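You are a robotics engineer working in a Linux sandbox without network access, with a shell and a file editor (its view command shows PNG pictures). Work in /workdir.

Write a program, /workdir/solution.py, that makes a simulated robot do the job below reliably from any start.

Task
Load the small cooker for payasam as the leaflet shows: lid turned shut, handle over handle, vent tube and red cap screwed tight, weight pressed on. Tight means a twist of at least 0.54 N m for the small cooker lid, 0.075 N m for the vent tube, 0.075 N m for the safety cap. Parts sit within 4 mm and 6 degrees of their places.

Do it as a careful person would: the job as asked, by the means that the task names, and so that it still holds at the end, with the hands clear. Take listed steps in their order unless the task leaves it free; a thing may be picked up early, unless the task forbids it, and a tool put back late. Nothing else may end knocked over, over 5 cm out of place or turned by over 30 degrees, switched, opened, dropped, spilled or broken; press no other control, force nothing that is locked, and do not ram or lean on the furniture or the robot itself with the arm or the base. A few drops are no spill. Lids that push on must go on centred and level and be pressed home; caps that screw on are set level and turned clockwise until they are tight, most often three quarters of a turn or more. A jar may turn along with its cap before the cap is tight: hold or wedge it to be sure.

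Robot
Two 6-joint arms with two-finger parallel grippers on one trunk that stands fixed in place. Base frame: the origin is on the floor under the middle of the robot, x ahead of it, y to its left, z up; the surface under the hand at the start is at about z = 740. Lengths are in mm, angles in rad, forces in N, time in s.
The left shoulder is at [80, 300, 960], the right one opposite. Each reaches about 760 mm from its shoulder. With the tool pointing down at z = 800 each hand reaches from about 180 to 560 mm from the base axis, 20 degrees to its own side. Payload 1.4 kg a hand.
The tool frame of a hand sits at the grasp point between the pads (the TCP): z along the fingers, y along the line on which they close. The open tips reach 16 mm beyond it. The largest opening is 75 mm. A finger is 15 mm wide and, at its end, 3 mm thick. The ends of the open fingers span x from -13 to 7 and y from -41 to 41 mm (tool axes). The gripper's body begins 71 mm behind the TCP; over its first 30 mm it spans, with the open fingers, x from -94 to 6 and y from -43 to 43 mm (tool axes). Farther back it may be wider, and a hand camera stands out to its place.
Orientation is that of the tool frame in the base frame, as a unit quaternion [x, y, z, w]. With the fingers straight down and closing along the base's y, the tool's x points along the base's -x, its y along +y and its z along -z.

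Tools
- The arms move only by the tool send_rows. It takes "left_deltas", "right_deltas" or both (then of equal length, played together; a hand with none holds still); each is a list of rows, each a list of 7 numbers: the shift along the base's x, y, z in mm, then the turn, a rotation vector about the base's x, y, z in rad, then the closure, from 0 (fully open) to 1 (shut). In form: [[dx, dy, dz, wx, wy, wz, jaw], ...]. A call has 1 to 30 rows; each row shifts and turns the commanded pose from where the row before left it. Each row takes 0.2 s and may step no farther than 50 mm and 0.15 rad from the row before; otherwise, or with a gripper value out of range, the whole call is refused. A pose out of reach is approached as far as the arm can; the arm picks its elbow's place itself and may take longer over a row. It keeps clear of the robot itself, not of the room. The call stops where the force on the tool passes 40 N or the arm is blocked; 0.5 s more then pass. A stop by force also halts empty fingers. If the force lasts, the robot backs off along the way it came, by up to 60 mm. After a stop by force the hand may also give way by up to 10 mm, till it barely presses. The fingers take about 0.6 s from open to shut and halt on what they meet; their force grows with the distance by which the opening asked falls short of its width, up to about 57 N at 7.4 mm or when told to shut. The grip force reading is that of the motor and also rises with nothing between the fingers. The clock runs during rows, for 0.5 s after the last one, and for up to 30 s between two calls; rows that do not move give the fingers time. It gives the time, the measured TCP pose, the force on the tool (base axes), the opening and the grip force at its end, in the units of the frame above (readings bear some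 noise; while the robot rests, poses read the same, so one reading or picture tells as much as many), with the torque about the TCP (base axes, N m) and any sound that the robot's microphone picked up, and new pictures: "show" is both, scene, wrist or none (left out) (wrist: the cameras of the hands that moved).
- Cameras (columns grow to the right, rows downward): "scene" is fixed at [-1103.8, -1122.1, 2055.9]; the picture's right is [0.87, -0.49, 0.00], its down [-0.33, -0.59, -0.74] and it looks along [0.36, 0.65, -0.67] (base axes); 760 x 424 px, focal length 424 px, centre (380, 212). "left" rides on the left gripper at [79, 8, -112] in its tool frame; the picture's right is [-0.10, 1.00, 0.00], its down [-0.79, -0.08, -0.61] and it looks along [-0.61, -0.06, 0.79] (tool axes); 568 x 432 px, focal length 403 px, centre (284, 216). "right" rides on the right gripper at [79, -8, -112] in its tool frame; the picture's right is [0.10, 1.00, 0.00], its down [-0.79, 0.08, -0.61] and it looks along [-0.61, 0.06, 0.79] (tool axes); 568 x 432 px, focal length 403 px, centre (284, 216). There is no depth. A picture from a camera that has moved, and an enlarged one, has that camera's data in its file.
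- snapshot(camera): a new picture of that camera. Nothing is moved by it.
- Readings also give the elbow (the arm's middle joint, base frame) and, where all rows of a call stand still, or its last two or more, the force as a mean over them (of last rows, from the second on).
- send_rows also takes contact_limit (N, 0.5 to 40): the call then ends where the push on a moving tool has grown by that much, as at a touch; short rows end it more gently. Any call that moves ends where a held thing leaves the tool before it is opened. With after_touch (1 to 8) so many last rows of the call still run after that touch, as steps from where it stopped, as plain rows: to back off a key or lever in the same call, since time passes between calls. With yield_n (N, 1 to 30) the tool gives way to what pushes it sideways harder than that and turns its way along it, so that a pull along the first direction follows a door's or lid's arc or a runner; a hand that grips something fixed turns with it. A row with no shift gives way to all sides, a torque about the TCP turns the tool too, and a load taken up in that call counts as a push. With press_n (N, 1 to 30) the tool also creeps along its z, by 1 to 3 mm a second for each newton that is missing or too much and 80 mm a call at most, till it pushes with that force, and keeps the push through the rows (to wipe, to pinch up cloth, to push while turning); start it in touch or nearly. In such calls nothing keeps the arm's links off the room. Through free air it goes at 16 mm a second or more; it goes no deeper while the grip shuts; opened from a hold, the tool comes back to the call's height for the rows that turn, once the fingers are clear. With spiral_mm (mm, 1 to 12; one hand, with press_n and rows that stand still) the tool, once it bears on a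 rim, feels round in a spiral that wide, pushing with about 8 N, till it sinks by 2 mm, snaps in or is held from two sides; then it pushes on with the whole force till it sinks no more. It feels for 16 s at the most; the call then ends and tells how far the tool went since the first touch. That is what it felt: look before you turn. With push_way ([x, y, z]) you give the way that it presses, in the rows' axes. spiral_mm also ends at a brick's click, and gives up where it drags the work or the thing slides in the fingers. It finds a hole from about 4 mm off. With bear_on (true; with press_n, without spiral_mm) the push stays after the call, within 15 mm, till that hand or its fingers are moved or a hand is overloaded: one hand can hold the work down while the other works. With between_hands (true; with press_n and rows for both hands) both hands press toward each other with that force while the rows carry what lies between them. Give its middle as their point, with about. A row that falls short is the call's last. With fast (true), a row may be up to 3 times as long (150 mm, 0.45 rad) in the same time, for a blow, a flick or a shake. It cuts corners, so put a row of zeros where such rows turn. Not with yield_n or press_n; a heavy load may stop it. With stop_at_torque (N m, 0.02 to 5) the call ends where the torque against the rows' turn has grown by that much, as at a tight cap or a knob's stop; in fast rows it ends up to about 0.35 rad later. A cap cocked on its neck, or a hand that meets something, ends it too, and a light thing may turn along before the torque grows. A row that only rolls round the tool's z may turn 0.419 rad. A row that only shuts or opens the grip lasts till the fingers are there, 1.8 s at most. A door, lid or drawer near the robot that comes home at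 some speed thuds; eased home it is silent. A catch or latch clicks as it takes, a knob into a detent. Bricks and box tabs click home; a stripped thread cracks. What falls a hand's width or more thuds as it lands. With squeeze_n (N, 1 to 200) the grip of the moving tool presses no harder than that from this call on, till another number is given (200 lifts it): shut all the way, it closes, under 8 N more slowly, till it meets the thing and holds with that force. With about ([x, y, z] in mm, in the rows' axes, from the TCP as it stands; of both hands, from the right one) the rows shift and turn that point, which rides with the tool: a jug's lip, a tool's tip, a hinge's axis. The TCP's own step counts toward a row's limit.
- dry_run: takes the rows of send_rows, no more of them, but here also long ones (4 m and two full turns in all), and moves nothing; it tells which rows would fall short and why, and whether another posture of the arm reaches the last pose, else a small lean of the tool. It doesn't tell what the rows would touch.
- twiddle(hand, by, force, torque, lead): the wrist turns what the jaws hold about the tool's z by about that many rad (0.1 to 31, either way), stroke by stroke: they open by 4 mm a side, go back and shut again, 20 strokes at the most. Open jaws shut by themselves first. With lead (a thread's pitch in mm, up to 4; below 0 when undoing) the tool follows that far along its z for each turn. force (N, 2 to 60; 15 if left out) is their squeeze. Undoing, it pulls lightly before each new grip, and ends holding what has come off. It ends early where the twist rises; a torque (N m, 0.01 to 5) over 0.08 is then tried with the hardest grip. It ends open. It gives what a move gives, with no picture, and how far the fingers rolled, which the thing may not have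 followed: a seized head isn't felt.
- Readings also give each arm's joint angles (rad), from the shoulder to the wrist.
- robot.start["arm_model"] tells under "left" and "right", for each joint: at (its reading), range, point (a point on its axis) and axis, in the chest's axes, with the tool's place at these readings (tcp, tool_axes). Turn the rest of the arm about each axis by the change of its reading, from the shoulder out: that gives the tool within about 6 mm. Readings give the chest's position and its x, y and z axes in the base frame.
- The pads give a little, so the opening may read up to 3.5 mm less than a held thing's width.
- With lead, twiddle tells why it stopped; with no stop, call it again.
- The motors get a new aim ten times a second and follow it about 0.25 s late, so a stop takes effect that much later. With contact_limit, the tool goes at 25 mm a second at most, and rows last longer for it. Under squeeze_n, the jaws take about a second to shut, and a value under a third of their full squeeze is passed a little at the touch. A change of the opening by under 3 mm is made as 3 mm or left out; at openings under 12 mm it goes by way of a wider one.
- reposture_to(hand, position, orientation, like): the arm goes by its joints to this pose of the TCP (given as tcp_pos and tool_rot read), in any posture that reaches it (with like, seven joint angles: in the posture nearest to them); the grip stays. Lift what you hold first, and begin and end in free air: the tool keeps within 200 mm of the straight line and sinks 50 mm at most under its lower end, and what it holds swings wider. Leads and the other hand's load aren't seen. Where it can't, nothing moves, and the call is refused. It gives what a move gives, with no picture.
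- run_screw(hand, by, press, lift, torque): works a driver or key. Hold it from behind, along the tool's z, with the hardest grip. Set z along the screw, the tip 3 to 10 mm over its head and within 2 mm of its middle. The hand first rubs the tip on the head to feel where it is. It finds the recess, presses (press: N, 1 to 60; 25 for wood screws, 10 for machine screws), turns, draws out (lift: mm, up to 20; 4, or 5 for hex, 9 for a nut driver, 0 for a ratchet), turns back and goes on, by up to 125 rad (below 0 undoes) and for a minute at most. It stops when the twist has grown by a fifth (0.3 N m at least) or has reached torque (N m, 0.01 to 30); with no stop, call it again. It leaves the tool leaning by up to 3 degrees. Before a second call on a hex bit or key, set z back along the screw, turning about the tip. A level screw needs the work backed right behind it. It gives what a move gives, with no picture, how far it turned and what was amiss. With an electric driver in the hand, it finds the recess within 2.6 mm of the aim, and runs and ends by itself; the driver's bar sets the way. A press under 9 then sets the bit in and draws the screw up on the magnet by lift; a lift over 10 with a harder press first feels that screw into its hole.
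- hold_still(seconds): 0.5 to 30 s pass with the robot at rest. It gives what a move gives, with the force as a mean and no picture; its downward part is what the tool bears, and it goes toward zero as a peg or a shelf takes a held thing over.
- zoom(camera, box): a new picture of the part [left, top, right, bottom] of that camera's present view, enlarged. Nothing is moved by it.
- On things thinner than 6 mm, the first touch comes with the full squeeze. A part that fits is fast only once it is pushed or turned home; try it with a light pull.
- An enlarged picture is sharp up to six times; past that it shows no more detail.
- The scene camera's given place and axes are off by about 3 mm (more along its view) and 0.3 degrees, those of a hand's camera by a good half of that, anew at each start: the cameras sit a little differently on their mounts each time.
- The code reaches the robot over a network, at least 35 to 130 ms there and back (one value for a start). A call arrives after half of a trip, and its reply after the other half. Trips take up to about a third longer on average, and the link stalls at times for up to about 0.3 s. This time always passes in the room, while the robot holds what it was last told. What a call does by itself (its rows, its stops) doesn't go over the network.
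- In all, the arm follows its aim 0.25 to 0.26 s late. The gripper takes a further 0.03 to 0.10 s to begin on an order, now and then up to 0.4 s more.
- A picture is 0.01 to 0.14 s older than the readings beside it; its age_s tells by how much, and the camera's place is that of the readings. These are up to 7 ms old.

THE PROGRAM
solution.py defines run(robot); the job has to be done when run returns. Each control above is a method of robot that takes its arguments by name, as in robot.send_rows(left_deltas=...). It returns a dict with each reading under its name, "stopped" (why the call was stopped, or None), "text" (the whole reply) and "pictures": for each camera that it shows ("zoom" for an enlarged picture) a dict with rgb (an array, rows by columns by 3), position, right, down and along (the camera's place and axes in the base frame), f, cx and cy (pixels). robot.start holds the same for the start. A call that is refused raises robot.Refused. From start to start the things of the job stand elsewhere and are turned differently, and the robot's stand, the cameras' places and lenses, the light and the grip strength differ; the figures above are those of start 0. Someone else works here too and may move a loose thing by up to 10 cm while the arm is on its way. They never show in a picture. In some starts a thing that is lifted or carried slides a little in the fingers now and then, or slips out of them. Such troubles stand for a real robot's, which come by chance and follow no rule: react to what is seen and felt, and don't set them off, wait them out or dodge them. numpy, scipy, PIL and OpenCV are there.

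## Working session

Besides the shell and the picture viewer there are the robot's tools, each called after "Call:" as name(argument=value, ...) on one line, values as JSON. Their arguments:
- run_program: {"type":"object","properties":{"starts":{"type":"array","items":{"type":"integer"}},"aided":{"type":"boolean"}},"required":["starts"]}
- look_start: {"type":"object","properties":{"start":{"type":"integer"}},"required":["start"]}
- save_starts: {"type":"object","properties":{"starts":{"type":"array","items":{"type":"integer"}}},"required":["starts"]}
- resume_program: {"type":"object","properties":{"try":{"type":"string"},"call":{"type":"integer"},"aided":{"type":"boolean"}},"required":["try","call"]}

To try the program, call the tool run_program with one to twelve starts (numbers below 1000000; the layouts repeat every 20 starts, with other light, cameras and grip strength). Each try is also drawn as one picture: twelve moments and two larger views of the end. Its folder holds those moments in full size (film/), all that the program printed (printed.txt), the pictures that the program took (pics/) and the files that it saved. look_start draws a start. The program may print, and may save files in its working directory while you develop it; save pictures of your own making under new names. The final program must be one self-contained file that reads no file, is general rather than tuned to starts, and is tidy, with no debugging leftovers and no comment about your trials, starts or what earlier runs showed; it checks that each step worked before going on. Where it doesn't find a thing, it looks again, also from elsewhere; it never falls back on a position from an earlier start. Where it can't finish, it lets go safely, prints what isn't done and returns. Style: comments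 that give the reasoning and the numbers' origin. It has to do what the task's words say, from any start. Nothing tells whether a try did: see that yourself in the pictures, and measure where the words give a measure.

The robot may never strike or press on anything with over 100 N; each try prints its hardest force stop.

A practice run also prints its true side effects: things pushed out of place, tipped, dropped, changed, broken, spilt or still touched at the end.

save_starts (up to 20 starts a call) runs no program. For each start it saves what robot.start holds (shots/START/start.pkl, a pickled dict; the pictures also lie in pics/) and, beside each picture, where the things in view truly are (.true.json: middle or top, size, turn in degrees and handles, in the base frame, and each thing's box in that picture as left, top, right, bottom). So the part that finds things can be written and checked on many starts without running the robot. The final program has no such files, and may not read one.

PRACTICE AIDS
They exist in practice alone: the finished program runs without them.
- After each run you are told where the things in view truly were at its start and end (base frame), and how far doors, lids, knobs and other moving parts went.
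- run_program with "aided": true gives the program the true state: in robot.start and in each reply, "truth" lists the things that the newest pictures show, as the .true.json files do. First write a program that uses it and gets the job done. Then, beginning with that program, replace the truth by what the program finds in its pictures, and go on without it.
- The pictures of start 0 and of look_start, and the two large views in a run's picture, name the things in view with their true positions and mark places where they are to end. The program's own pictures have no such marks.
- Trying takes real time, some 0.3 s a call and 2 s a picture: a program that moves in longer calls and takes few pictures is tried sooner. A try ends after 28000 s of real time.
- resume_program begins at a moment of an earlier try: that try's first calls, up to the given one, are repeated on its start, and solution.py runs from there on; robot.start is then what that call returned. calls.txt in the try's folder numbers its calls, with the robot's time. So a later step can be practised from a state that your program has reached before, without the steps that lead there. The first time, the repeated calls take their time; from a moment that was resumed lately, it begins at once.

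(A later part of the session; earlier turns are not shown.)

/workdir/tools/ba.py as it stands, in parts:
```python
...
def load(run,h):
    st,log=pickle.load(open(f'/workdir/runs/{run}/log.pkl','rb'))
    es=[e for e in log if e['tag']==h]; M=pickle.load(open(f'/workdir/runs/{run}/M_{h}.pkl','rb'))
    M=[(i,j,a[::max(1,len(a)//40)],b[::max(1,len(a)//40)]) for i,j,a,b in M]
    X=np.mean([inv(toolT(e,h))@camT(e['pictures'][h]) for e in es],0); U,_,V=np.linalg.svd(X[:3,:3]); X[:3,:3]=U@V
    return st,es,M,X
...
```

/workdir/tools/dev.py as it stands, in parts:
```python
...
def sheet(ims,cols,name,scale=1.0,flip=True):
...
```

```bash
cd /workdir && ls && wc -l src/* && cat src/10_geom.py src/20_arm.py
```

```text
exp
pics
runs
shots
solution.py
src
start0
tab.py
tools
  111 src/10_geom.py
  179 src/20_arm.py
  209 src/30_vision.py
  108 src/40_calib.py
  607 total
import cv2
import numpy as np
from scipy.optimize import least_squares
from scipy.spatial.transform import Rotation

DEG = np.pi / 180
UP = np.array([0.0, 0.0, 1.0])
DOWN = np.diag([-1.0, 1.0, -1.0])  # fingers down, closing along y, camera toward the robot
TABLE = 740.0                      # given by the task
TRAY_FLOOR = 744.0


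class Trouble(Exception):
    """A step did not come off; the caller may look again and retry."""


# ---------------------------------------------------------------- geometry

def rot(vector):
    """Rotation matrix of a rotation vector (Rodrigues' formula)."""
    return cv2.Rodrigues(np.asarray(vector, float).reshape(3, 1))[0]


def rotvec(R):
    return Rotation.from_matrix(R).as_rotvec()


def Rx(a):
    return rot([a, 0, 0])


def Ry(a):
    return rot([0, a, 0])


def Rz(a):
    return rot([0, 0, a])


def pose(R=None, p=(0, 0, 0)):
    T = np.eye(4)
    if R is not None:
        T[:3, :3] = R
    T[:3, 3] = p
    return T


def inv(T):
    return pose(T[:3, :3].T, -T[:3, :3].T @ T[:3, 3])


def apply(T, points):
    return np.asarray(points, float) @ T[:3, :3].T + T[:3, 3]


def shifted(T, by):
    return pose(T[:3, :3], T[:3, 3] + by)


def raised(T, height):
    return shifted(T, UP * height)


def turned(T, vector, about):
    """T turned by a rotation vector about a point."""
    R = rot(vector)
    return pose(R @ T[:3, :3], about + R @ (T[:3, 3] - about))


def norm(v):
    return np.linalg.norm(v, axis=-1)


def unit(v):
    v = np.asarray(v, float)
    return v / np.maximum(norm(v), 1e-9)[..., None]


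def wrap(a):
    return (a + np.pi) % (2 * np.pi) - np.pi


def heading(a):
    """Level unit vector(s) at the angle(s) a."""
    a = np.asarray(a, float)
    return np.stack([np.cos(a), np.sin(a), np.zeros_like(a)], -1)


def bearing(v):
    return np.arctan2(v[1], v[0])


def angle_between(a, b):
    return np.arccos(np.clip(unit(a) @ unit(b), -1, 1))


def swing(a, b):
    """The shortest rotation that takes direction a to direction b."""
    return rot(unit(np.cross(a, b)) * angle_between(a, b))


def gap(A, B):
    """Shift and rotation vector that lead from pose A to pose B."""
    return B[:3, 3] - A[:3, 3], rotvec(B[:3, :3] @ A[:3, :3].T)


def line(A, B, step=30.0, turn=0.1):
    """Poses along the straight way from A (left out) to B."""
    d, w = gap(A, B)
    n = int(max(norm(d) / step, norm(w) / turn)) + 1
    return [pose(rot(w * k / n) @ A[:3, :3], A[:3, 3] + d * k / n) for k in range(1, n + 1)]


# ---------------------------------------------------------------- the arms

# Link lengths and joint ranges as robot.start["arm_model"] gives them. The six angles are
# counted alike for both arms: yaw, shoulder, elbow, wrist pitch, wrist swing, roll.
SHOULDER = {"left": np.array([60.0, 300.0, 960.0]), "right": np.array([60.0, -300.0, 960.0])}
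UPPER_ARM, FOREARM, WRIST, ELBOW_ZERO = 264.0, 252.3, 73.9, 0.240
WRIST_IN_TOOL = np.array([-44.0, 0.0, -166.4])
Q_MIN = np.array([-2.58, -1.535, 0.035, -1.535, -1.535, -2.059])
Q_MAX = np.array([2.58, 2.059, 3.054, 1.535, 1.535, 2.059])
FULL_OPENING = 75.0


def forward(side, q):
    """Tool pose at the joint angles q."""
    pitch = q[1] + q[2] + q[3] - np.pi
    fore = q[1] + q[2] - ELBOW_ZERO
    out = 20 + UPPER_ARM * np.sin(q[1]) + FOREARM * np.sin(fore) - WRIST * np.sin(pitch)
    up = UPPER_ARM * np.cos(q[1]) + FOREARM * np.cos(fore) - WRIST * np.cos(pitch)
    R = Rz(q[0]) @ Ry(pitch) @ Rx(q[4]) @ Rz(q[5]) @ DOWN
    return pose(R, SHOULDER[side] + out * heading(q[0]) + up * UP - R @ WRIST_IN_TOOL)


def inverse(side, T):
    """Joint angles for a tool pose. Beyond the reach the elbow angle comes out negative."""
    wrist = apply(T, WRIST_IN_TOOL) - SHOULDER[side]
    yaw = bearing(wrist)
    M = Rz(-yaw) @ T[:3, :3]
    side_swing = np.arcsin(np.clip(M[1, 2], -1, 1))
    pitch = np.arctan2(-M[0, 2], -M[2, 2])
    roll = bearing(((Ry(pitch) @ Rx(side_swing)).T @ M @ DOWN)[:, 0])
    out = norm(wrist[:2]) + WRIST * np.sin(pitch) - 20
    up = wrist[2] + WRIST * np.cos(pitch)
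    cosine = (out ** 2 + up ** 2 - UPPER_ARM ** 2 - FOREARM ** 2) / (2 * UPPER_ARM * FOREARM)
    bend = np.arccos(np.clip(cosine, -1, 1))
    shoulder = np.arctan2(out, up) - np.arctan2(FOREARM * np.sin(bend), UPPER_ARM + FOREARM * np.cos(bend))
    elbow = bend + ELBOW_ZERO
    return np.array([yaw, shoulder, elbow if cosine < 0.995 else -cosine,
                     pitch + np.pi - shoulder - elbow, side_swing, roll])


def sag(q):
    """How far the wrist joints give under the hand's own weight (fitted to camera poses)."""
    pitch = q[1] + q[2] + q[3] - np.pi
    return DEG * np.array([0, 0, 0, -0.57 * np.sin(pitch), -0.35 * np.sin(q[4]), 0])


def camera_mount(side):
    """The hand camera's nominal pose in the tool frame (from the task's figures)."""
    s = 1 if side == "left" else -1
    u, _, v = np.linalg.svd([[-0.097 * s, -0.7872, -0.609], [0.9953, -0.077 * s, -0.0595 * s],
                             [0, -0.6118, 0.791]])
    return pose(u @ v, [79, 8 * s, -112.3])


class Hand:
    """One arm. Its callers deal in true poses; the errors of the readings are undone here."""

    def __init__(self, rig, side):
        self.rig, self.side = rig, side
        self.offsets = np.zeros(6)   # true joint angles less those read
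        self.shift = np.zeros(3)     # what remains of the error of the tool's place
        self.mount = camera_mount(side)
        self.jaw = 0.0

    def read(self, name):
        return np.array(self.rig.reply[f"{self.side}_{name}"], float)

    @property
    def width(self):
        return float(self.read("gripper_width"))

    @property
    def force(self):
        return self.read("contact_force")

    @property
    def read_pose(self):
        return pose(Rotation.from_quat(self.read("tool_rot")).as_matrix(), self.read("tcp_pos"))

    @property
    def joints(self):
        return inverse(self.side, self.read_pose)

    @property
    def tool(self):
        return self.tool_at(self.joints)

    def tool_at(self, q):
        return shifted(forward(self.side, q + self.offsets + sag(q)), self.shift)

    def joints_for(self, T):
        q = inverse(self.side, shifted(T, -self.shift)) - self.offsets
        return q - sag(q)

    def margin(self, T):
        """Least distance (rad) of a joint from its stop at the pose T; negative if out of reach."""
        q = self.joints_for(T)
        return min((q - Q_MIN).min(), (Q_MAX - q).min())

    def rows(self, path):
        """Rows that lead from the present readings through the true poses of path."""
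        rows, last = [], self.read_pose
        for T in path:
            for step in line(last, forward(self.side, self.joints_for(T)), 48.0, 0.145):
                rows.append([*np.concatenate(gap(last, step)).tolist(), self.jaw])
                last = step
        return rows

    def send(self, rows, **options):
        """Plays rows; gives the reason why they were cut short, or None."""
        for k in range(0, len(rows), 30):
            reply = self.rig.call("send_rows", **{self.side + "_deltas": rows[k:k + 30]}, **options)
            if reply["stopped"] or "out of reach" in reply["text"]:
                return reply["stopped"] or "out of reach"
        return None

    def rest(self, rows=1):
        return [[0.0] * 6 + [self.jaw]] * rows

    def follow(self, path, **options):
        return self.send(self.rows(path), **options)

    def move(self, T, step=30.0, **options):
        return self.follow(line(self.tool, T, step), **options)

    def settle(self, T, within=0.5, tries=5):
        """Friction leaves the arm a millimetre or two off its aim: nudge it until it reads right."""
        for _ in range(tries):
            d, w = gap(self.tool, T)
            if norm(d) < within and norm(w) < within * DEG:
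                break
            self.follow([T])
        return norm(gap(self.tool, T)[0])

    def open_to(self, width):
        self.jaw = float(np.clip(1 - width / FULL_OPENING, 0, 1))
        self.send(self.rest())

    def grip(self, force=200):
        self.jaw = 1.0
        self.send(self.rest(3), squeeze_n=force)
        return self.width

    def look(self):
        return View(self, self.rig.picture("snapshot", camera=self.side))

    def zoom(self, centre, radius):
        """An enlarged view of a ball in space; six times is as far as the detail goes."""
        local = apply(inv(self.tool @ self.mount), centre)
        whole = self.rig.robot.start["pictures"][self.side]
        rows, columns = whole["rgb"].shape[:2]
        half = np.clip(whole["f"] * radius / local[2], rows / 12, rows / 2) * np.array([columns / rows, 1])
        middle = np.clip(whole["f"] * local[:2] / local[2] + [whole["cx"], whole["cy"]], half, [columns, rows] - half)
        box = [int(round(v)) for v in (*(middle - half), *(middle + half))]
        return View(self, self.rig.picture("zoom", camera=self.side, box=box))


class Rig:
    """The robot with its newest readings."""

    def __init__(self, robot):
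        self.robot, self.reply = robot, robot.start
        self.left, self.right = Hand(self, "left"), Hand(self, "right")
        self.hands = (self.left, self.right)

    def call(self, control, **arguments):
        self.reply = getattr(self.robot, control)(**arguments)
        return self.reply

    def picture(self, control, **arguments):
        reply = getattr(self.robot, control)(**arguments)
        if "left_tcp_pos" in reply:
            self.reply = reply
        return reply["pictures"]["zoom" if control == "zoom" else arguments["camera"]]

    def other(self, hand):
        return self.right if hand is self.left else self.left
```

```bash
cd /workdir && cat src/30_vision.py src/40_calib.py exp/logger.py tools/dev.py
```

```text
# ---------------------------------------------------------------- pictures

# A finger's outline as the hand camera sees it, in the tool frame with y counted from the pad:
# up the front edge on the outside, and up the back edge on the inside.
FINGER_FRONT = np.array([[7, 3.1, 10], [7, 4.2, 3.7], [7, 6, -4.9], [7, 8.4, -16], [7, 13, -25], [7, 16, -34],
                         [7, 19, -40], [7, 21.5, -48], [7, 23, -53], [7, 23, -71]], float)
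FINGER_BACK = np.array([[3, 0, 16.4], [-7, 0, 14], [-12.7, 0, 8.6], [-19, 0, 0], [-25, 0, -13], [-33, 0, -26],
                        [-45, 0, -42], [-60, 0, -60]], float)
RACK_ROW = 332  # the gripper's body fills the picture below this row


def sample(image, uv):
    """Bilinear lookup at points (..., 2); zero outside the image."""
    flat = np.asarray(uv, np.float32).reshape(-1, 2)
    padded = np.zeros((-(-len(flat) // 1024) * 1024, 2), np.float32)
    padded[:len(flat)] = flat
    out = cv2.remap(image, padded.reshape(-1, 1024, 2), None, cv2.INTER_LINEAR)
    return out.reshape((-1,) + image.shape[2:])[:len(flat)].reshape(np.shape(uv)[:-1] + image.shape[2:])


def blurred(image, sigma):
    return cv2.GaussianBlur(image, (0, 0), sigma)


class View:
    """A hand camera's picture with the joint angles at which it was taken."""

    def __init__(self, hand, picture):
        self.hand, self.joints, self.opening = hand, hand.joints, hand.width
        self.rgb = picture["rgb"].astype(np.float32)
        self.f, self.centre = picture["f"], np.array([picture["cx"], picture["cy"]]) - 0.5
        self.whole = hand.rig.robot.start["pictures"][hand.side]
        # The square root evens out edges in light and shade.
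        root = np.sqrt(blurred(self.rgb, 0.7) + 4)
        self.slope = np.concatenate([cv2.Scharr(root, -1, 1, 0), cv2.Scharr(root, -1, 0, 1)], 2) / 32
        self._edge_maps = {}
        self.update()

    def update(self):
        """Takes over the hand's newest calibration."""
        self.tool = self.hand.tool_at(self.joints)
        self.camera = self.tool @ self.hand.mount
        self.eye = self.camera[:3, 3]
        self.free = self._not_gripper()

    def _not_gripper(self):
        free = np.ones(self.rgb.shape[:2], np.uint8)
        scale = self.f / self.whole["f"]
        free[max(0, int(self.centre[1] + (RACK_ROW - self.whole["cy"]) * scale)):] = 0
        for s in (1, -1):
            outline = np.vstack([FINGER_FRONT[::-1], FINGER_BACK, [[7, 0, -71]]]) + [0, self.opening / 2, 0]
            polygon = np.round(self.project(apply(self.tool, outline * [1, s, 1]))).astype(np.int32)
            cv2.fillPoly(free, [polygon], 0)
            cv2.polylines(free, [polygon], True, 0, int(10 * scale))
        free[[0, 1, -2, -1]], free[:, [0, 1, -2, -1]] = 0, 0
        return free.astype(np.float32)

    def project(self, points):
        local = (points - self.eye) @ self.camera[:3, :3]
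        return self.f * local[..., :2] / np.maximum(local[..., 2:], 1.0) + self.centre

    def local_rays(self, uv):
        return np.concatenate([(uv - self.centre) / self.f, np.ones(np.shape(uv)[:-1] + (1,))], -1)

    def on_plane(self, uv, z):
        d = self.local_rays(np.asarray(uv, float)) @ self.camera[:3, :3].T
        return self.eye + d * (z - self.eye[2]) / np.minimum(d[..., 2:], -0.02)

    def pixels_per_mm(self, point):
        return self.f / max((point - self.eye) @ self.camera[:3, 2], 1.0)

    def sees(self, points):
        return sample(self.free, self.project(points)) > 0.99

    def greenness(self, sigma=0.8):
        """(G - R) / (G + R): about 0.2 on the trays, -0.16 on the wood and 0 on steel and rubber."""
        c = blurred(self.rgb, sigma)
        return (c[..., 1] - c[..., 0]) / (c[..., 1] + c[..., 0] + 8)

    def edge_map(self, sigma):
        """Edge strength (0 to 1) times the cosine and sine of twice the edge's angle, blurred."""
        sigma = 2.0 ** round(np.log2(max(sigma, 0.5)))
        if not self._edge_maps:
            gx, gy = self.slope[..., :3], self.slope[..., 3:]
            xx, yy, xy = (gx * gx).sum(2), (gy * gy).sum(2), (gx * gy).sum(2)
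            self._edge_maps[0.5] = np.dstack([xx - yy, 2 * xy]) * (self.free / (xx + yy + 0.6))[..., None]
        if sigma not in self._edge_maps:
            self._edge_maps[sigma] = blurred(self._edge_maps[0.5], sigma)
        return self._edge_maps[sigma]

    def agreement(self, points, tangents, blur_mm):
        """How well the picture's edges lie along the given ones, point by point."""
        uv = self.project(points)
        t = unit(self.project(points + tangents) - uv)
        found = sample(self.edge_map(blur_mm * self.pixels_per_mm(points.reshape(-1, 3).mean(0))), uv)
        return found[..., 0] * (t[..., 1] ** 2 - t[..., 0] ** 2) - found[..., 1] * 2 * t[..., 0] * t[..., 1]

    def nearest_edges(self, points, tangents, window):
        """For each point the edge found across it within window pixels: its place, normal and whether there is one."""
        uv = self.project(points)
        t = unit(self.project(points + tangents) - uv)
        normal = np.stack([t[:, 1], -t[:, 0]], 1)
        steps = np.arange(-window - 0.5, window + 0.75, 0.5)
        across = uv[:, None] + normal[:, None] * steps[:, None]
        gx, gy = (sample(np.ascontiguousarray(self.slope[..., k:k + 3]), across) for k in (0, 3))
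        g = cv2.GaussianBlur(norm(gx * normal[:, None, :1] + gy * normal[:, None, 1:]), (3, 1), 0)
        peak = (g[:, 1:-1] > g[:, 2:]) & (g[:, 1:-1] >= g[:, :-2]) & (g[:, 1:-1] > 0.3)
        merit = peak * np.sqrt(g[:, 1:-1]) * np.exp(-(steps[1:-1] / window) ** 2)
        k, rows = merit.argmax(1) + 1, np.arange(len(uv))
        a, b, c = g[rows, k - 1], g[rows, k], g[rows, k + 1]
        offset = steps[k] + 0.25 * (a - c) / np.minimum(a - 2 * b + c, -1e-6)
        return uv + normal * offset[:, None], normal, merit.max(1) > 0


# ---------------------------------------------------------------- fitting shapes to edges
# A shape is a function of the eye's place in the thing's own frame. It gives the points and
# tangents of the edges seen from there, as an array (n, 2, 3).

def ring(radius, z=0.0, spacing=5.0, centre=(0, 0)):
    a = np.linspace(0, 2 * np.pi, max(24, int(2 * np.pi * radius / spacing)), endpoint=False)
    return np.stack([radius * heading(a) + [*centre, z], heading(a + np.pi / 2)], 1)


def segment(a, b, spacing=4.0):
    a, b = np.array(a, float), np.array(b, float)
    n = max(2, int(norm(b - a) / spacing))
    return np.stack([a + (b - a) * ((np.arange(n) + 0.5) / n)[:, None], np.tile(unit(b - a), (n, 1))], 1)


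def polyline(points, spacing=4.0):
    return np.concatenate([segment(a, b, spacing) for a, b in zip(points[:-1], points[1:])])


def seen_edges(shape, view, T, hidden):
    edges = shape(apply(inv(T), view.eye))
    points, tangents = apply(T, edges[:, 0]), edges[:, 1] @ T[:3, :3].T
    keep = view.sees(points)
    if hidden is not None:
        keep &= ~hidden(view, points)
    return points[keep], tangents[keep]


class Fit:
    """A fitted pose, the share of its edges that the pictures bear out, and how many those are."""

    def __init__(self, T, support, count):
        self.T, self.support, self.count = T, support, count
        self.place = T[:3, 3]


def fit(shape, views, guess, shifts, turns=(0, 0, 0), about=None, hidden=None, grain=0.5):
    """The pose near guess at which the shape's edges lie on those in the views.

    shifts (mm) and turns (degrees, about the point about) tell how far off the guess may be along
    the base's axes. A random search that narrows round by round finds the right edges among
    their neighbours; least squares then finishes. grain is the size of the finest detail in mm.
    """
    about = guess[:3, 3] if about is None else about
    spread = np.maximum(np.concatenate([shifts, np.array(turns) * DEG]), 1e-6)
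    random = np.random.default_rng(0)

    def at(x):
        return shifted(turned(guess, x[3:], about), x[:3])

    x, scatter = np.zeros(6), np.diag(spread)
    for _ in range(9):
        T = at(x)
        trials = x + random.standard_normal((500, 6)) @ scatter.T
        turn = Rotation.from_rotvec(trials[:, 3:]).as_matrix() @ rot(x[3:]).T
        score = -0.002 * ((trials / spread) ** 2).sum(1)
        edges = [(view, *seen_edges(shape, view, T, hidden)) for view in views]
        total = sum(len(points) for _, points, _ in edges)
        if total < 10:
            return Fit(guess, 0.0, 0)
        stride, blur = total // 250 + 1, grain
        for view, points, tangents in edges:
            if len(points):
                moved = (points[::stride] - about - x[:3]) @ turn.transpose(0, 2, 1) + about + trials[:, None, :3]
                blur = max(grain, 0.25 * np.sqrt(((moved - points[::stride]) ** 2).sum(2).mean()))
                agree = view.agreement(moved, tangents[::stride] @ turn.transpose(0, 2, 1), blur)
                score += agree.sum(1) * stride / total * (blur / grain) ** 0.5
        best = trials[np.argsort(-score)[:25]]
        x = best[:8].mean(0)
        scatter = np.linalg.cholesky(np.cov(best.T) * 1.2 + np.diag((0.02 * spread) ** 2))
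        if blur <= grain:
            break

    for window in (2.0, 1.5, 1.2, 1.2):
        normal_matrix, gradient, misses = np.diag(spread ** -2.0), -x / spread ** 2, []
        for view in views:
            points, tangents = seen_edges(shape, view, at(x), hidden)
            if not len(points):
                continue
            pixel = max(1.0, 0.4 * grain * view.pixels_per_mm(points.mean(0)))
            edge, normal, found = view.nearest_edges(points, tangents, window * pixel)
            uv = view.project(points)
            miss = np.where(found, ((edge - uv) * normal).sum(1) / pixel, 9.0)
            moves = [np.eye(3)[k] for k in range(3)] + [np.cross(np.eye(3)[k], points - about - x[:3]) for k in range(3)]
            J = np.stack([((view.project(points + 1e-3 * m) - uv) * normal).sum(1) for m in moves], 1) * 1e3 / pixel
            # Neighbouring points err together, so each counts as if it were good to a whole pixel.
            weight = found / (1 + (miss / 0.5) ** 2) ** 2
            normal_matrix += J.T @ (J * weight[:, None])
            gradient += J.T @ (miss * weight)
            misses.append(miss)
        x = x + np.linalg.solve(normal_matrix, gradient)
    hits = np.abs(np.concatenate(misses or [[9.0]])) < 0.6
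    return Fit(at(x), hits.mean(), hits.sum())


# ---------------------------------------------------------------- calibration

TRAY_HALF, TRAY_CORNER, TRAY_RIM = np.array([150.0, 210.0]), 15.0, 750.2
HOME = {"left": np.array([308.0, 300.0, 1010.0]), "right": np.array([308.0, -300.0, 1010.0])}


def tray_outline(view):
    """Rays to the points of a picture where green borders on wood."""
    green = view.greenness()
    contours, _ = cv2.findContours((green > 0.02).astype(np.uint8), cv2.RETR_LIST, cv2.CHAIN_APPROX_NONE)
    uv = np.concatenate([np.zeros((0, 2))] + [c[::6, 0] for c in contours if len(c) > 60])
    if not len(uv):
        return np.zeros((0, 3))
    inward = unit(sample(np.dstack(np.gradient(blurred(green, 2))[::-1]), uv))
    keep = sample(cv2.erode(view.free, np.ones((9, 9))), uv) > 0.99
    for distance in (3, 12):
        keep &= (sample(green, uv + distance * inward) > 0.1) & (sample(green, uv - 0.8 * distance * inward) < -0.06)
    for _ in range(2):
        rise = np.maximum(sample(green, uv + 0.5 * inward) - sample(green, uv - 0.5 * inward), 0.02)
        uv = uv - inward * np.clip((sample(green, uv) - 0.02) / rise, -1, 1)[:, None]
    return view.local_rays(uv[keep])


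def outside_tray(points, tray, inset=0.0):
    """Signed distance of points from the outline of a tray (x, y, yaw), seen from above."""
    local = np.abs((points[..., :2] - tray[:2]) @ Rz(tray[2])[:2, :2]) - (TRAY_HALF - TRAY_CORNER - inset)
    return norm(np.maximum(local, 0)) + np.minimum(local.max(-1), 0) - TRAY_CORNER


def outline_misses(camera, rays, trays):
    """By what angle the rays miss the nearer tray's outline: its rim, or its foot if that shows."""
    d = rays @ camera[:3, :3].T
    rim, foot = ((z - camera[2, 3]) / np.minimum(d[:, 2], -0.05) for z in (TRAY_RIM, TABLE))
    misses = np.array([np.minimum(outside_tray(camera[:3, 3] + d * rim[:, None], tray) / rim,
                                  outside_tray(camera[:3, 3] + d * foot[:, None], tray, 1.7) / foot) for tray in trays])
    return misses[np.abs(misses).argmin(0), np.arange(len(rays))]


def rough_tray(views, side):
    """Middle of the tray on that hand's side: where a tray's area covers the most green."""
    xs, ys = np.arange(100, 900, 10.0), np.arange(-900, 900, 10.0)
    ground = np.stack([*np.meshgrid(xs, ys, indexing="ij"), np.full((len(xs), len(ys)), TRAY_FLOOR)], -1)
    votes = np.zeros(ground.shape[:2], np.float32)
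    for view in views:
        green = sample(view.greenness() * view.free, view.project(ground))
        votes += 1.0 * (green > 0.1) - 1.0 * (green < -0.1)
    cover = cv2.blur(np.sign(votes), (42, 30))
    cover[:, (ys < 0) if side == "left" else (ys > -100)] = 0
    i, j = np.unravel_index(blurred(cover, 1.5).argmax(), cover.shape)
    if cover[i, j] < 0.1:
        raise Trouble(f"no tray in sight on the {side}")
    return np.array([xs[i], ys[j], 0.0])


def calibrate_mount(hand, views):
    """Finds how the camera sits on its mount from where it sees the open fingers."""
    seen = [FINGER_FRONT[:-1], FINGER_BACK[:3]]
    outline = np.concatenate([polyline((part + [0, FULL_OPENING / 2, 0]) * [1, s, 1], 2.0)
                              for part in seen for s in (1, -1)])
    frames = []
    for view in views:
        frame = View.__new__(View)
        frame.__dict__.update(view.__dict__, camera=hand.mount, eye=hand.mount[:3, 3],
                              free=np.ones_like(view.free), _edge_maps={})
        frames.append(frame)
    found = fit(lambda eye: outline, frames, np.eye(4), (1.2, 1.2, 1.2), (0.1, 0.1, 0.1), about=hand.mount[:3, 3])
    hand.mount = inv(found.T) @ hand.mount
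    return found


def calibrate(rig, views, trays):
    """Fits both arms' joint offsets and the trays' places to the outlines in the views.

    Gives the trays and the median miss in pixels. The priors follow the task's words: the wrist
    is off by degrees, the tool's place only by millimetres, least so in the starting posture.
    """
    outlines = [tray_outline(view) for view in views]
    spread = np.array([0.5, 0.5, 0.5, 4, 4, 4]) * DEG
    mounts = [hand.mount for hand in rig.hands]
    homes = [inverse(hand.side, pose(DOWN, HOME[hand.side])) for hand in rig.hands]

    def take(x):
        for hand, own, mount, home in zip(rig.hands, x[:24].reshape(2, 12), mounts, homes):
            hand.offsets = own[:6] * spread
            hand.shift = HOME[hand.side] - forward(hand.side, home + hand.offsets)[:3, 3] + 2.5 * own[6:9]
            hand.mount = mount @ pose(rot(0.15 * DEG * own[9:]))
        return np.array(trays) + x[24:].reshape(2, 3) * [50, 50, 0.1]

    def misses(x):
        placed = take(x)
        return [view.f * outline_misses(view.hand.tool_at(view.joints) @ view.hand.mount, rays, placed)
                for view, rays in zip(views, outlines)]

    def cost(x, scale):
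        # All points of a view share its pose's error, so a view counts as about eight readings.
        robust = [np.sign(m) * np.sqrt(np.log1p((m / scale) ** 2) * 8 / max(len(m), 40)) for m in misses(x)]
        return np.concatenate(robust + [x * min(1.0, 3.0 / scale)])

    x = np.zeros(30)
    for scale in (30, 10, 3, 1):
        x = least_squares(cost, x, args=(scale,), method="lm", max_nfev=8 * 31).x
    worst = max(np.median(np.abs(np.concatenate([m for m, view in zip(misses(x), views) if view.hand is hand])))
                for hand in rig.hands)
    for view in views:
        view.update()
    return take(x), worst


import pickle, time as _time
class Logged:
    """dev only: records every call"""
    def __init__(s, robot):
        s._r=robot; s.start=robot.start; s.Refused=robot.Refused; s.log=[]; s.f=open('log.txt','w'); s.truth={}
        s.note_truth(robot.start)
    def note_truth(s,r):
        for t in r.get('truth') or []: s.truth[t['name']]=t
    def __getattr__(s,n):
        def call(**kw):
            r=getattr(s._r,n)(**kw); s.note_truth(r)
            s.log.append((n,kw,r))
            extra=[l for l in r['text'].split('\n') if not l.startswith(('left_','right_','chest','time','left joints','right joints')) and 'its own' not in l]
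            h='left' if 'left_deltas' in kw or kw.get('hand')=='left' else 'right'
            if n not in('zoom','snapshot'):
                s.f.write(f"{len(s.log)} t{r.get('time')} {n} {h} {({k:(len(v) if k.endswith('deltas') else v) for k,v in kw.items()})} p{r.get(h+'_tcp_pos')} F{r.get(h+'_contact_force')} M{r.get(h+'_ft_torque')} w{r.get(h+'_gripper_width')} g{r.get(h+'_gripper_force')} {r['stopped'] or ''} {' | '.join(extra)}\n")
            else: s.f.write(f"{len(s.log)} {n} {kw}\n")
            s.f.flush(); return r
        return call
    def say(s,*a): s.f.write('# '+' '.join(str(x) for x in a)+'\n'); s.f.flush()
    def save(s,extra=None): pickle.dump((s.start,s.log,extra),open('log.pkl','wb'))
np.set_printoptions(suppress=True,precision=2,linewidth=200)
import glob, pickle, sys, time
import numpy as np
np.set_printoptions(suppress=True,precision=2,linewidth=200)
for f in sorted(glob.glob('/workdir/src/*.py')): exec(compile(open(f).read(),f,'exec'),globals())
class FakeRobot:
    def __init__(s,st): s.start=st
def sheet(ims,cols,name,scale=1.0,flip=True):
    h,w=ims[0].shape[:2]; rows=(len(ims)+cols-1)//cols
    W=np.zeros((h*rows,w*cols,3),np.uint8)
    for i,im in enumerate(ims):
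        im=np.clip(im,0,255).astype(np.uint8)
        im=cv2.resize(im,(w,h)) if im.shape[:2]!=(h,w) else im
        W[(i//cols)*h:(i//cols+1)*h,(i%cols)*w:(i%cols+1)*w]=im[::-1,::-1] if flip else im
    if scale!=1: W=cv2.resize(W,None,fx=scale,fy=scale,interpolation=cv2.INTER_AREA)
    cv2.imwrite('/workdir/pics/'+name+'.png',W[...,::-1])
def dots(im,uv,col=(255,0,255),r=1):
    for u,v in np.reshape(uv,(-1,2)):
        if np.isfinite(u+v) and abs(u)<5000 and abs(v)<5000: cv2.circle(im,(int(round(u*16)),int(round(v*16))),int(r*16),col,-1,cv2.LINE_AA,4)
def u8(v,gain=1): return np.clip(v.rgb*gain,0,255).astype(np.uint8)
def draw(v,shape,T,im=None,col=(255,0,255),r=.8):
    im=u8(v) if im is None else im
    dots(im,v.project(seen_edges(shape,v,T,None)[0]),col,r); return im
```

```bash
cd /workdir && ls pics exp tools runs; cat exp/base0.py; cat exp/e2.py; python3 -c "
import json;print(json.dumps(json.load(open('shots/0/pics/000_scene.true.json')))[:3000])"
```

```text
exp:
base0.py
e1.py
e2.py
logger.py

pics:
a.png
b.png
scenes0.png
scenes1.png

runs:
002_start1
003_start0
004_start0
005_start0
005_start9
006_start0

tools:
ba.py
dev.py
errm.py
errm2.py
errm3.py
full.py
rz.py
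sfm.py
traycal.py
vis.py
import numpy as np, pickle
from scipy.spatial.transform import Rotation as Rot

def rot(v): return Rot.from_rotvec(np.asarray(v,float)).as_matrix()
def rotvec(R): return Rot.from_matrix(R).as_rotvec()
def pose(R=None,p=(0,0,0)):
    T=np.eye(4)
    if R is not None: T[:3,:3]=R
    T[:3,3]=p
    return T
def inv(T): return pose(T[:3,:3].T,-T[:3,:3].T@T[:3,3])
def Rz(a): return rot([0,0,a])
def Ry(a): return rot([0,a,0])
def Rx(a): return rot([a,0,0])
DOWN=np.diag([-1.,1,-1])
def wrap(a): return (a+np.pi)%(2*np.pi)-np.pi
LO=np.array([-2.58,-1.535,0.035,-1.535,-1.535,-2.059]); HI=np.array([2.58,2.059,3.054,1.535,1.535,2.059])
def ik(side,T):
    R,p=T[:3,:3],T[:3,3]
    W=p+R@[-44.0,0,-166.4]-[60,300 if side=='left' else -300,960]
    q1=np.arctan2(W[1],W[0]); r=np.hypot(W[0],W[1])
    M=Rz(-q1)@R
    z=M[:,2]
    q5=np.arcsin(np.clip(z[1],-1,1)); ph=np.arctan2(z[0],-z[2])
    N=(Ry(-ph)@Rx(q5)).T@M@DOWN.T
    q6=np.arctan2(N[1,0],N[0,0])
    a=r-73.9*np.sin(ph)-20; b=W[2]+73.9*np.cos(ph)
    d=np.hypot(a,b); c=(d*d-264**2-252.3**2)/(2*264*252.3)
    if abs(c)>1: return None
    e=np.arccos(c)
    q2=np.arctan2(a,b)-np.arctan2(252.3*np.sin(e),264+252.3*np.cos(e))
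    q3=e+0.240
    q4=np.pi-ph-q2-q3
    return np.array([q1,q2,q3,q4,q5,q6])
def margin(side,T):
    q=ik(side,T)
    return -1 if q is None else min((q-LO).min(),(HI-q).min())
class Bot:
    def __init__(s,robot):
        s.r=robot; s.last=robot.start; s.jaw={'left':0.,'right':0.}; s.log=[]
        s.cmd={h:s.T(h) for h in('left','right')}
    def T(s,h): return pose(Rot.from_quat(s.last[h+'_tool_rot']).as_matrix(),s.last[h+'_tcp_pos'])
    def go(s,h,T,jaw=None,step=35,show=None,still=1,**kw):
        if jaw is not None: s.jaw[h]=jaw
        C=s.cmd[h]
        d=T[:3,3]-C[:3,3]; w=rotvec(T[:3,:3]@C[:3,:3].T)
        n=int(max(np.linalg.norm(d)/step,np.linalg.norm(w)/0.13))+1
        rows=[[*(d/n),*(w/n),s.jaw[h]]]*n+[[0]*6+[s.jaw[h]]]*still
        if show: kw['show']=show
        while rows:
            s.last=s.r.send_rows(**{h+'_deltas':rows[:30]},**kw); rows=rows[30:]
        s.cmd[h]=T.copy()
        for l in s.last['text'].split('\n'):
            if 'reach' in l or 'stop' in l or 'sound' in l or 'hear' in l: print('!!',l)
        if 'out of reach' in s.last['text'] or s.last['stopped']: s.cmd[h]=s.T(h)
        return s.last
    def rec(s,tag,**kw):
        s.log.append(dict(s.last,tag=tag,cmd={h:v.copy() for h,v in s.cmd.items()},**kw))
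    def save(s): pickle.dump((s.r.start,s.log),open('log.pkl','wb'))
def camT(pic):
    M=np.stack([pic['right'],pic['down'],pic['along']],1).astype(float)
    U,_,V=np.linalg.svd(M); return pose(U@V,pic['position'])
def proj(T,pic,P):
    Q=(np.asarray(P,float)-T[:3,3])@T[:3,:3]
    return np.stack([pic['f']*Q[...,0]/Q[...,2]+pic['cx']-0.5,pic['f']*Q[...,1]/Q[...,2]+pic['cy']-0.5],-1)
def zoom_at(b,h,P,halfmm,tag):
    pic=b.last['pictures'][h] if h in b.last.get('pictures',{}) else b.pic
    b.pic=pic
    T=camT(pic); u,v=proj(T,pic,P); d=(np.array(P)-T[:3,3])@T[:3,2]; w=min(halfmm*402/d,215)
    u=np.clip(u,w*1.315,568-w*1.315); v=np.clip(v,w,432-w)
    z=b.r.zoom(camera=h,box=[int(u-w*1.315),int(v-w),int(u+w*1.315),int(v+w)])
    b.log.append(dict(z,tag=tag,h=h)); return z
def look_pose(tgt,az,el,dist,off=0.25):
    """camera looks at tgt from azimuth az (direction of view), el below horizontal"""
    v=np.array([-0.61,0,0.79]); v=Ry(off)@v
    e0=np.arctan2(v[2],-v[0])
    R=Rz(az)@Ry(el-e0)@DOWN
    return pose(R,np.array(tgt)-R@v*dist-R@[79,0,-112])
def run(robot):
    b=Bot(robot)
    tr={t['name']:np.array(t['centre']) for t in robot.start['truth']}
    def look(h,tgt,az,el,dist,half,tag):
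        T=look_pose(tgt,np.radians(az),np.radians(el),dist)
        if margin(h,T)<0.02: print('no',tag,T[:3,3].round(),ik(h,T)); return
        if T[2,3]<790: print('low',tag,T[:3,3].round()); return
        U=b.cmd[h].copy(); 
        if U[2,3]<930: U[2,3]=930; b.go(h,U,still=0)
        U=T.copy(); U[2,3]=max(U[2,3],930); b.go(h,U,still=0)
        b.go(h,T,show='wrist',still=2); b.rec(tag,h=h); zoom_at(b,h,tgt,half,tag+'_z')
    # gripper of right seen by left
    b.go('right',pose(DOWN,[360,-120,980]))
    G=np.array([380,-120,1050])
    look('left',G,-90,5,330,130,'grip_side')
    b.go('right',pose(Rz(-np.pi/2)@DOWN,[360,-120,980]))
    look('left',G+[-20,-20,0],-90,5,330,130,'grip_front')
    b.go('right',pose(Rz(-np.pi/2)@DOWN,[360,-120,980]),jaw=1.0,still=5)
    look('left',G+[-20,-20,0],-90,5,330,130,'grip_front_shut')
    b.go('right',pose(Rz(np.pi/2)@DOWN,[360,-120,980]),jaw=1.0,still=5)
    look('left',G+[-20,20,0],-90,5,330,130,'grip_back_shut')
    b.go('right',pose(DOWN,[300,-400,980]),jaw=0)
    lid=tr['small cooker lid']+[5,48,0]
    look('left',lid+[0,25,10],0,25,260,45,'studs')
    look('left',lid+[0,-40,0],0,20,330,125,'lid')
    look('left',tr['cooker grid'],-60,30,280,60,'grid')
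    look('left',tr['cooker grid'],-60,65,250,65,'grid2')
    look('left',tr['pan cover'],-70,25,280,55,'cover')
    b.go('left',pose(DOWN,[300,300,1000]))
    look('right',tr['vent tube'],-25,55,230,30,'vent')
    look('right',tr['safety cap'],-25,40,230,30,'cap')
    look('right',tr['whistle weight'],-70,45,230,35,'weight')
    look('right',tr['rubber gasket'],-50,35,280,80,'gasket')
    look('right',tr['dal pan'],0,50,230,60,'dal')
    look('right',tr['jaggery pan'],0,45,230,60,'jag')
    look('right',tr['small cooker']+[38,0,30],60,25,330,115,'cooker')
    look('right',tr['small cooker']+[38,0,0],30,65,330,115,'cooker2')
    b.save()
{"time_s": 0.0, "things": [{"name": "small cooker", "centre": [395.0, -180.0, 801.0], "size": [294.0, 178.0, 122.0], "yaw": 180.0, "tilt": 0, "foot_top_z": [740.0, 862.0], "box": [549, 164, 590, 205]}, {"name": "cooker grid", "centre": [454.0, 11.0, 753.0], "size": [120.0, 120.0, 18.0], "yaw": 84.0, "tilt": 0, "foot_top_z": [744.0, 762.0], "box": [525, 163, 540, 178]}, {"name": "dal pan", "centre": [310.0, -365.0, 762.0], "size": [109.0, 109.0, 36.0], "yaw": 90.0, "tilt": 0, "foot_top_z": [744.0, 780.0], "box": [562, 213, 590, 235]}, {"name": "jaggery pan", "centre": [460.0, -365.0, 762.0], "size": [109.0, 109.0, 36.0], "yaw": 90.0, "tilt": 0, "foot_top_z": [744.0, 780.0], "box": [585, 202, 613, 223]}, {"name": "pan cover", "centre": [295.0, 29.0, 757.0], "size": [112.0, 112.0, 26.0], "yaw": 84.0, "tilt": 0, "foot_top_z": [744.0, 770.0], "box": [501, 172, 522, 186]}, {"name": "rubber gasket", "centre": [439.0, -609.0, 749.0], "size": [170.0, 167.0, 11.0], "yaw": -110.0, "tilt": 0, "foot_top_z": [744.0, 755.0], "box": [620, 235, 665, 266]}, {"name": "small cooker lid", "centre": [397.0, 215.0, 769.0], "size": [284.0, 188.0, 50.0], "yaw": -96.0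, "tilt": 0, "foot_top_z": [744.0, 794.0], "box": [479, 139, 519, 170]}, {"name": "vent tube", "centre": [561.0, -339.0, 750.0], "size": [20.0, 20.0, 32.0], "yaw": 65.0, "tilt": 90, "foot_top_z": [740.0, 760.0]}, {"name": "safety cap", "centre": [418.0, -455.0, 751.0], "size": [20.0, 20.0, 15.0], "yaw": -110.0, "tilt": 0, "foot_top_z": [744.0, 759.0]}, {"name": "whistle weight", "centre": [222.0, -461.0, 752.0], "size": [25.0, 25.0, 35.0], "yaw": 89.0, "tilt": 90, "foot_top_z": [740.0, 765.0], "box": [573, 242, 583, 251]}, {"name": "green tray", "centre": [390.0, 159.0, 746.0], "size": [420.0, 300.0, 12.0], "yaw": -96.0, "tilt": 0, "foot_top_z": [740.0, 752.0], "box": [475, 136, 540, 189]}, {"name": "green tray", "centre": [385.0, -505.0, 746.0], "size": [420.0, 300.0, 12.0], "yaw": -90.0, "tilt": 0, "foot_top_z": [740.0, 752.0], "box": [558, 201, 679, 287]}, {"name": "cooker leaflet", "centre": [702.0, -187.0, 873.0], "size": [420.0, 193.0, 265.0], "yaw": -93.0, "tilt": 0, "foot_top_z": [740.0, 1005.0], "box": [558, 123, 669, 209]}]}
```

Call:
look_start(start=0)

```text
time: 0.0
left_tcp_pos: [307.6, 300.9, 1010.3]
left_tool_rot: [0.002, 1.0, 0.002, 0.002]
left_contact_force: [0.5, -0.5, 0.4]
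left_ft_torque: [-0.03, -0.02, 0.02]
left_gripper_width: 75.0
left_gripper_force: 0.2
left_joint angles: [0.0, 0.077, 0.0, 1.625, 1.436, 1.574, -0.003]
left_elbow: [99.9, 299.9, 1223.0]
right_tcp_pos: [297.3, -259.8, 1009.8]
right_tool_rot: [-0.002, 1.0, 0.004, 0.002]
right_contact_force: [-0.2, 0.0, -0.6]
right_ft_torque: [-0.02, 0.01, 0.01]
right_gripper_width: 75.0
right_gripper_force: 0.0
right_joint angles: [0.14, 0.049, 0.0, 1.656, 1.433, 1.566, 0.136]
right_elbow: [92.0, -295.1, 1223.9]
chest position: [-0.0, 0.1, 960.0]
chest axes: [[1.0, 0.0, 0.0], [0.0, 1.0, 0.0], [0.0, 0.0, 1.0]]
pictures: runs/007_start0/pics/000_scene.png, runs/007_start0/pics/000_right.png, runs/007_start0/pics/000_left.png
```

View /workdir/runs/007_start0/pics/000_scene.png

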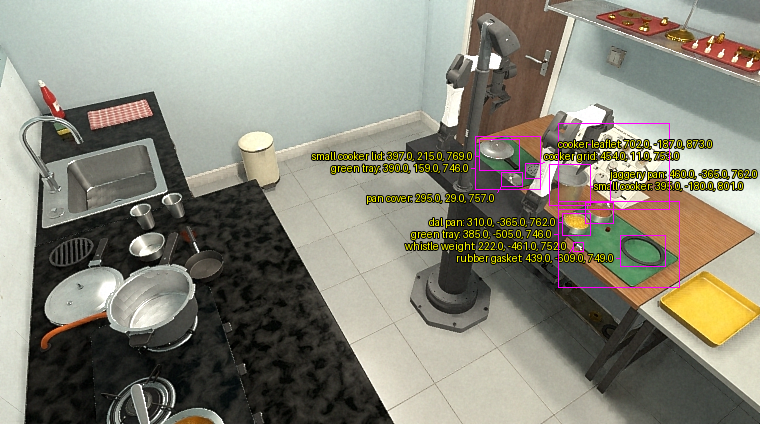

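```bash
cd /workdir && python3 - <<'E'
import sys; sys.path.insert(0,'tools')
from dev import *
st,log=pickle.load(open('runs/006_start0/log.pkl','rb'))
z=[l for l in log if l['tag'].endswith('_z')]
print([l['tag'] for l in z])
ims=[l['pictures']['zoom']['rgb'] for l in z if not l['tag'].startswith('grip')]
sheet(ims,4,'a',0.62)
E
```

```text
['grip_side_z', 'grip_front_z', 'grip_front_shut_z', 'grip_back_shut_z', 'studs_z', 'lid_z', 'grid_z', 'grid2_z', 'cover_z', 'vent_z', 'cap_z', 'weight_z', 'gasket_z', 'dal_z', 'jag_z', 'cooker_z', 'cooker2_z']
```

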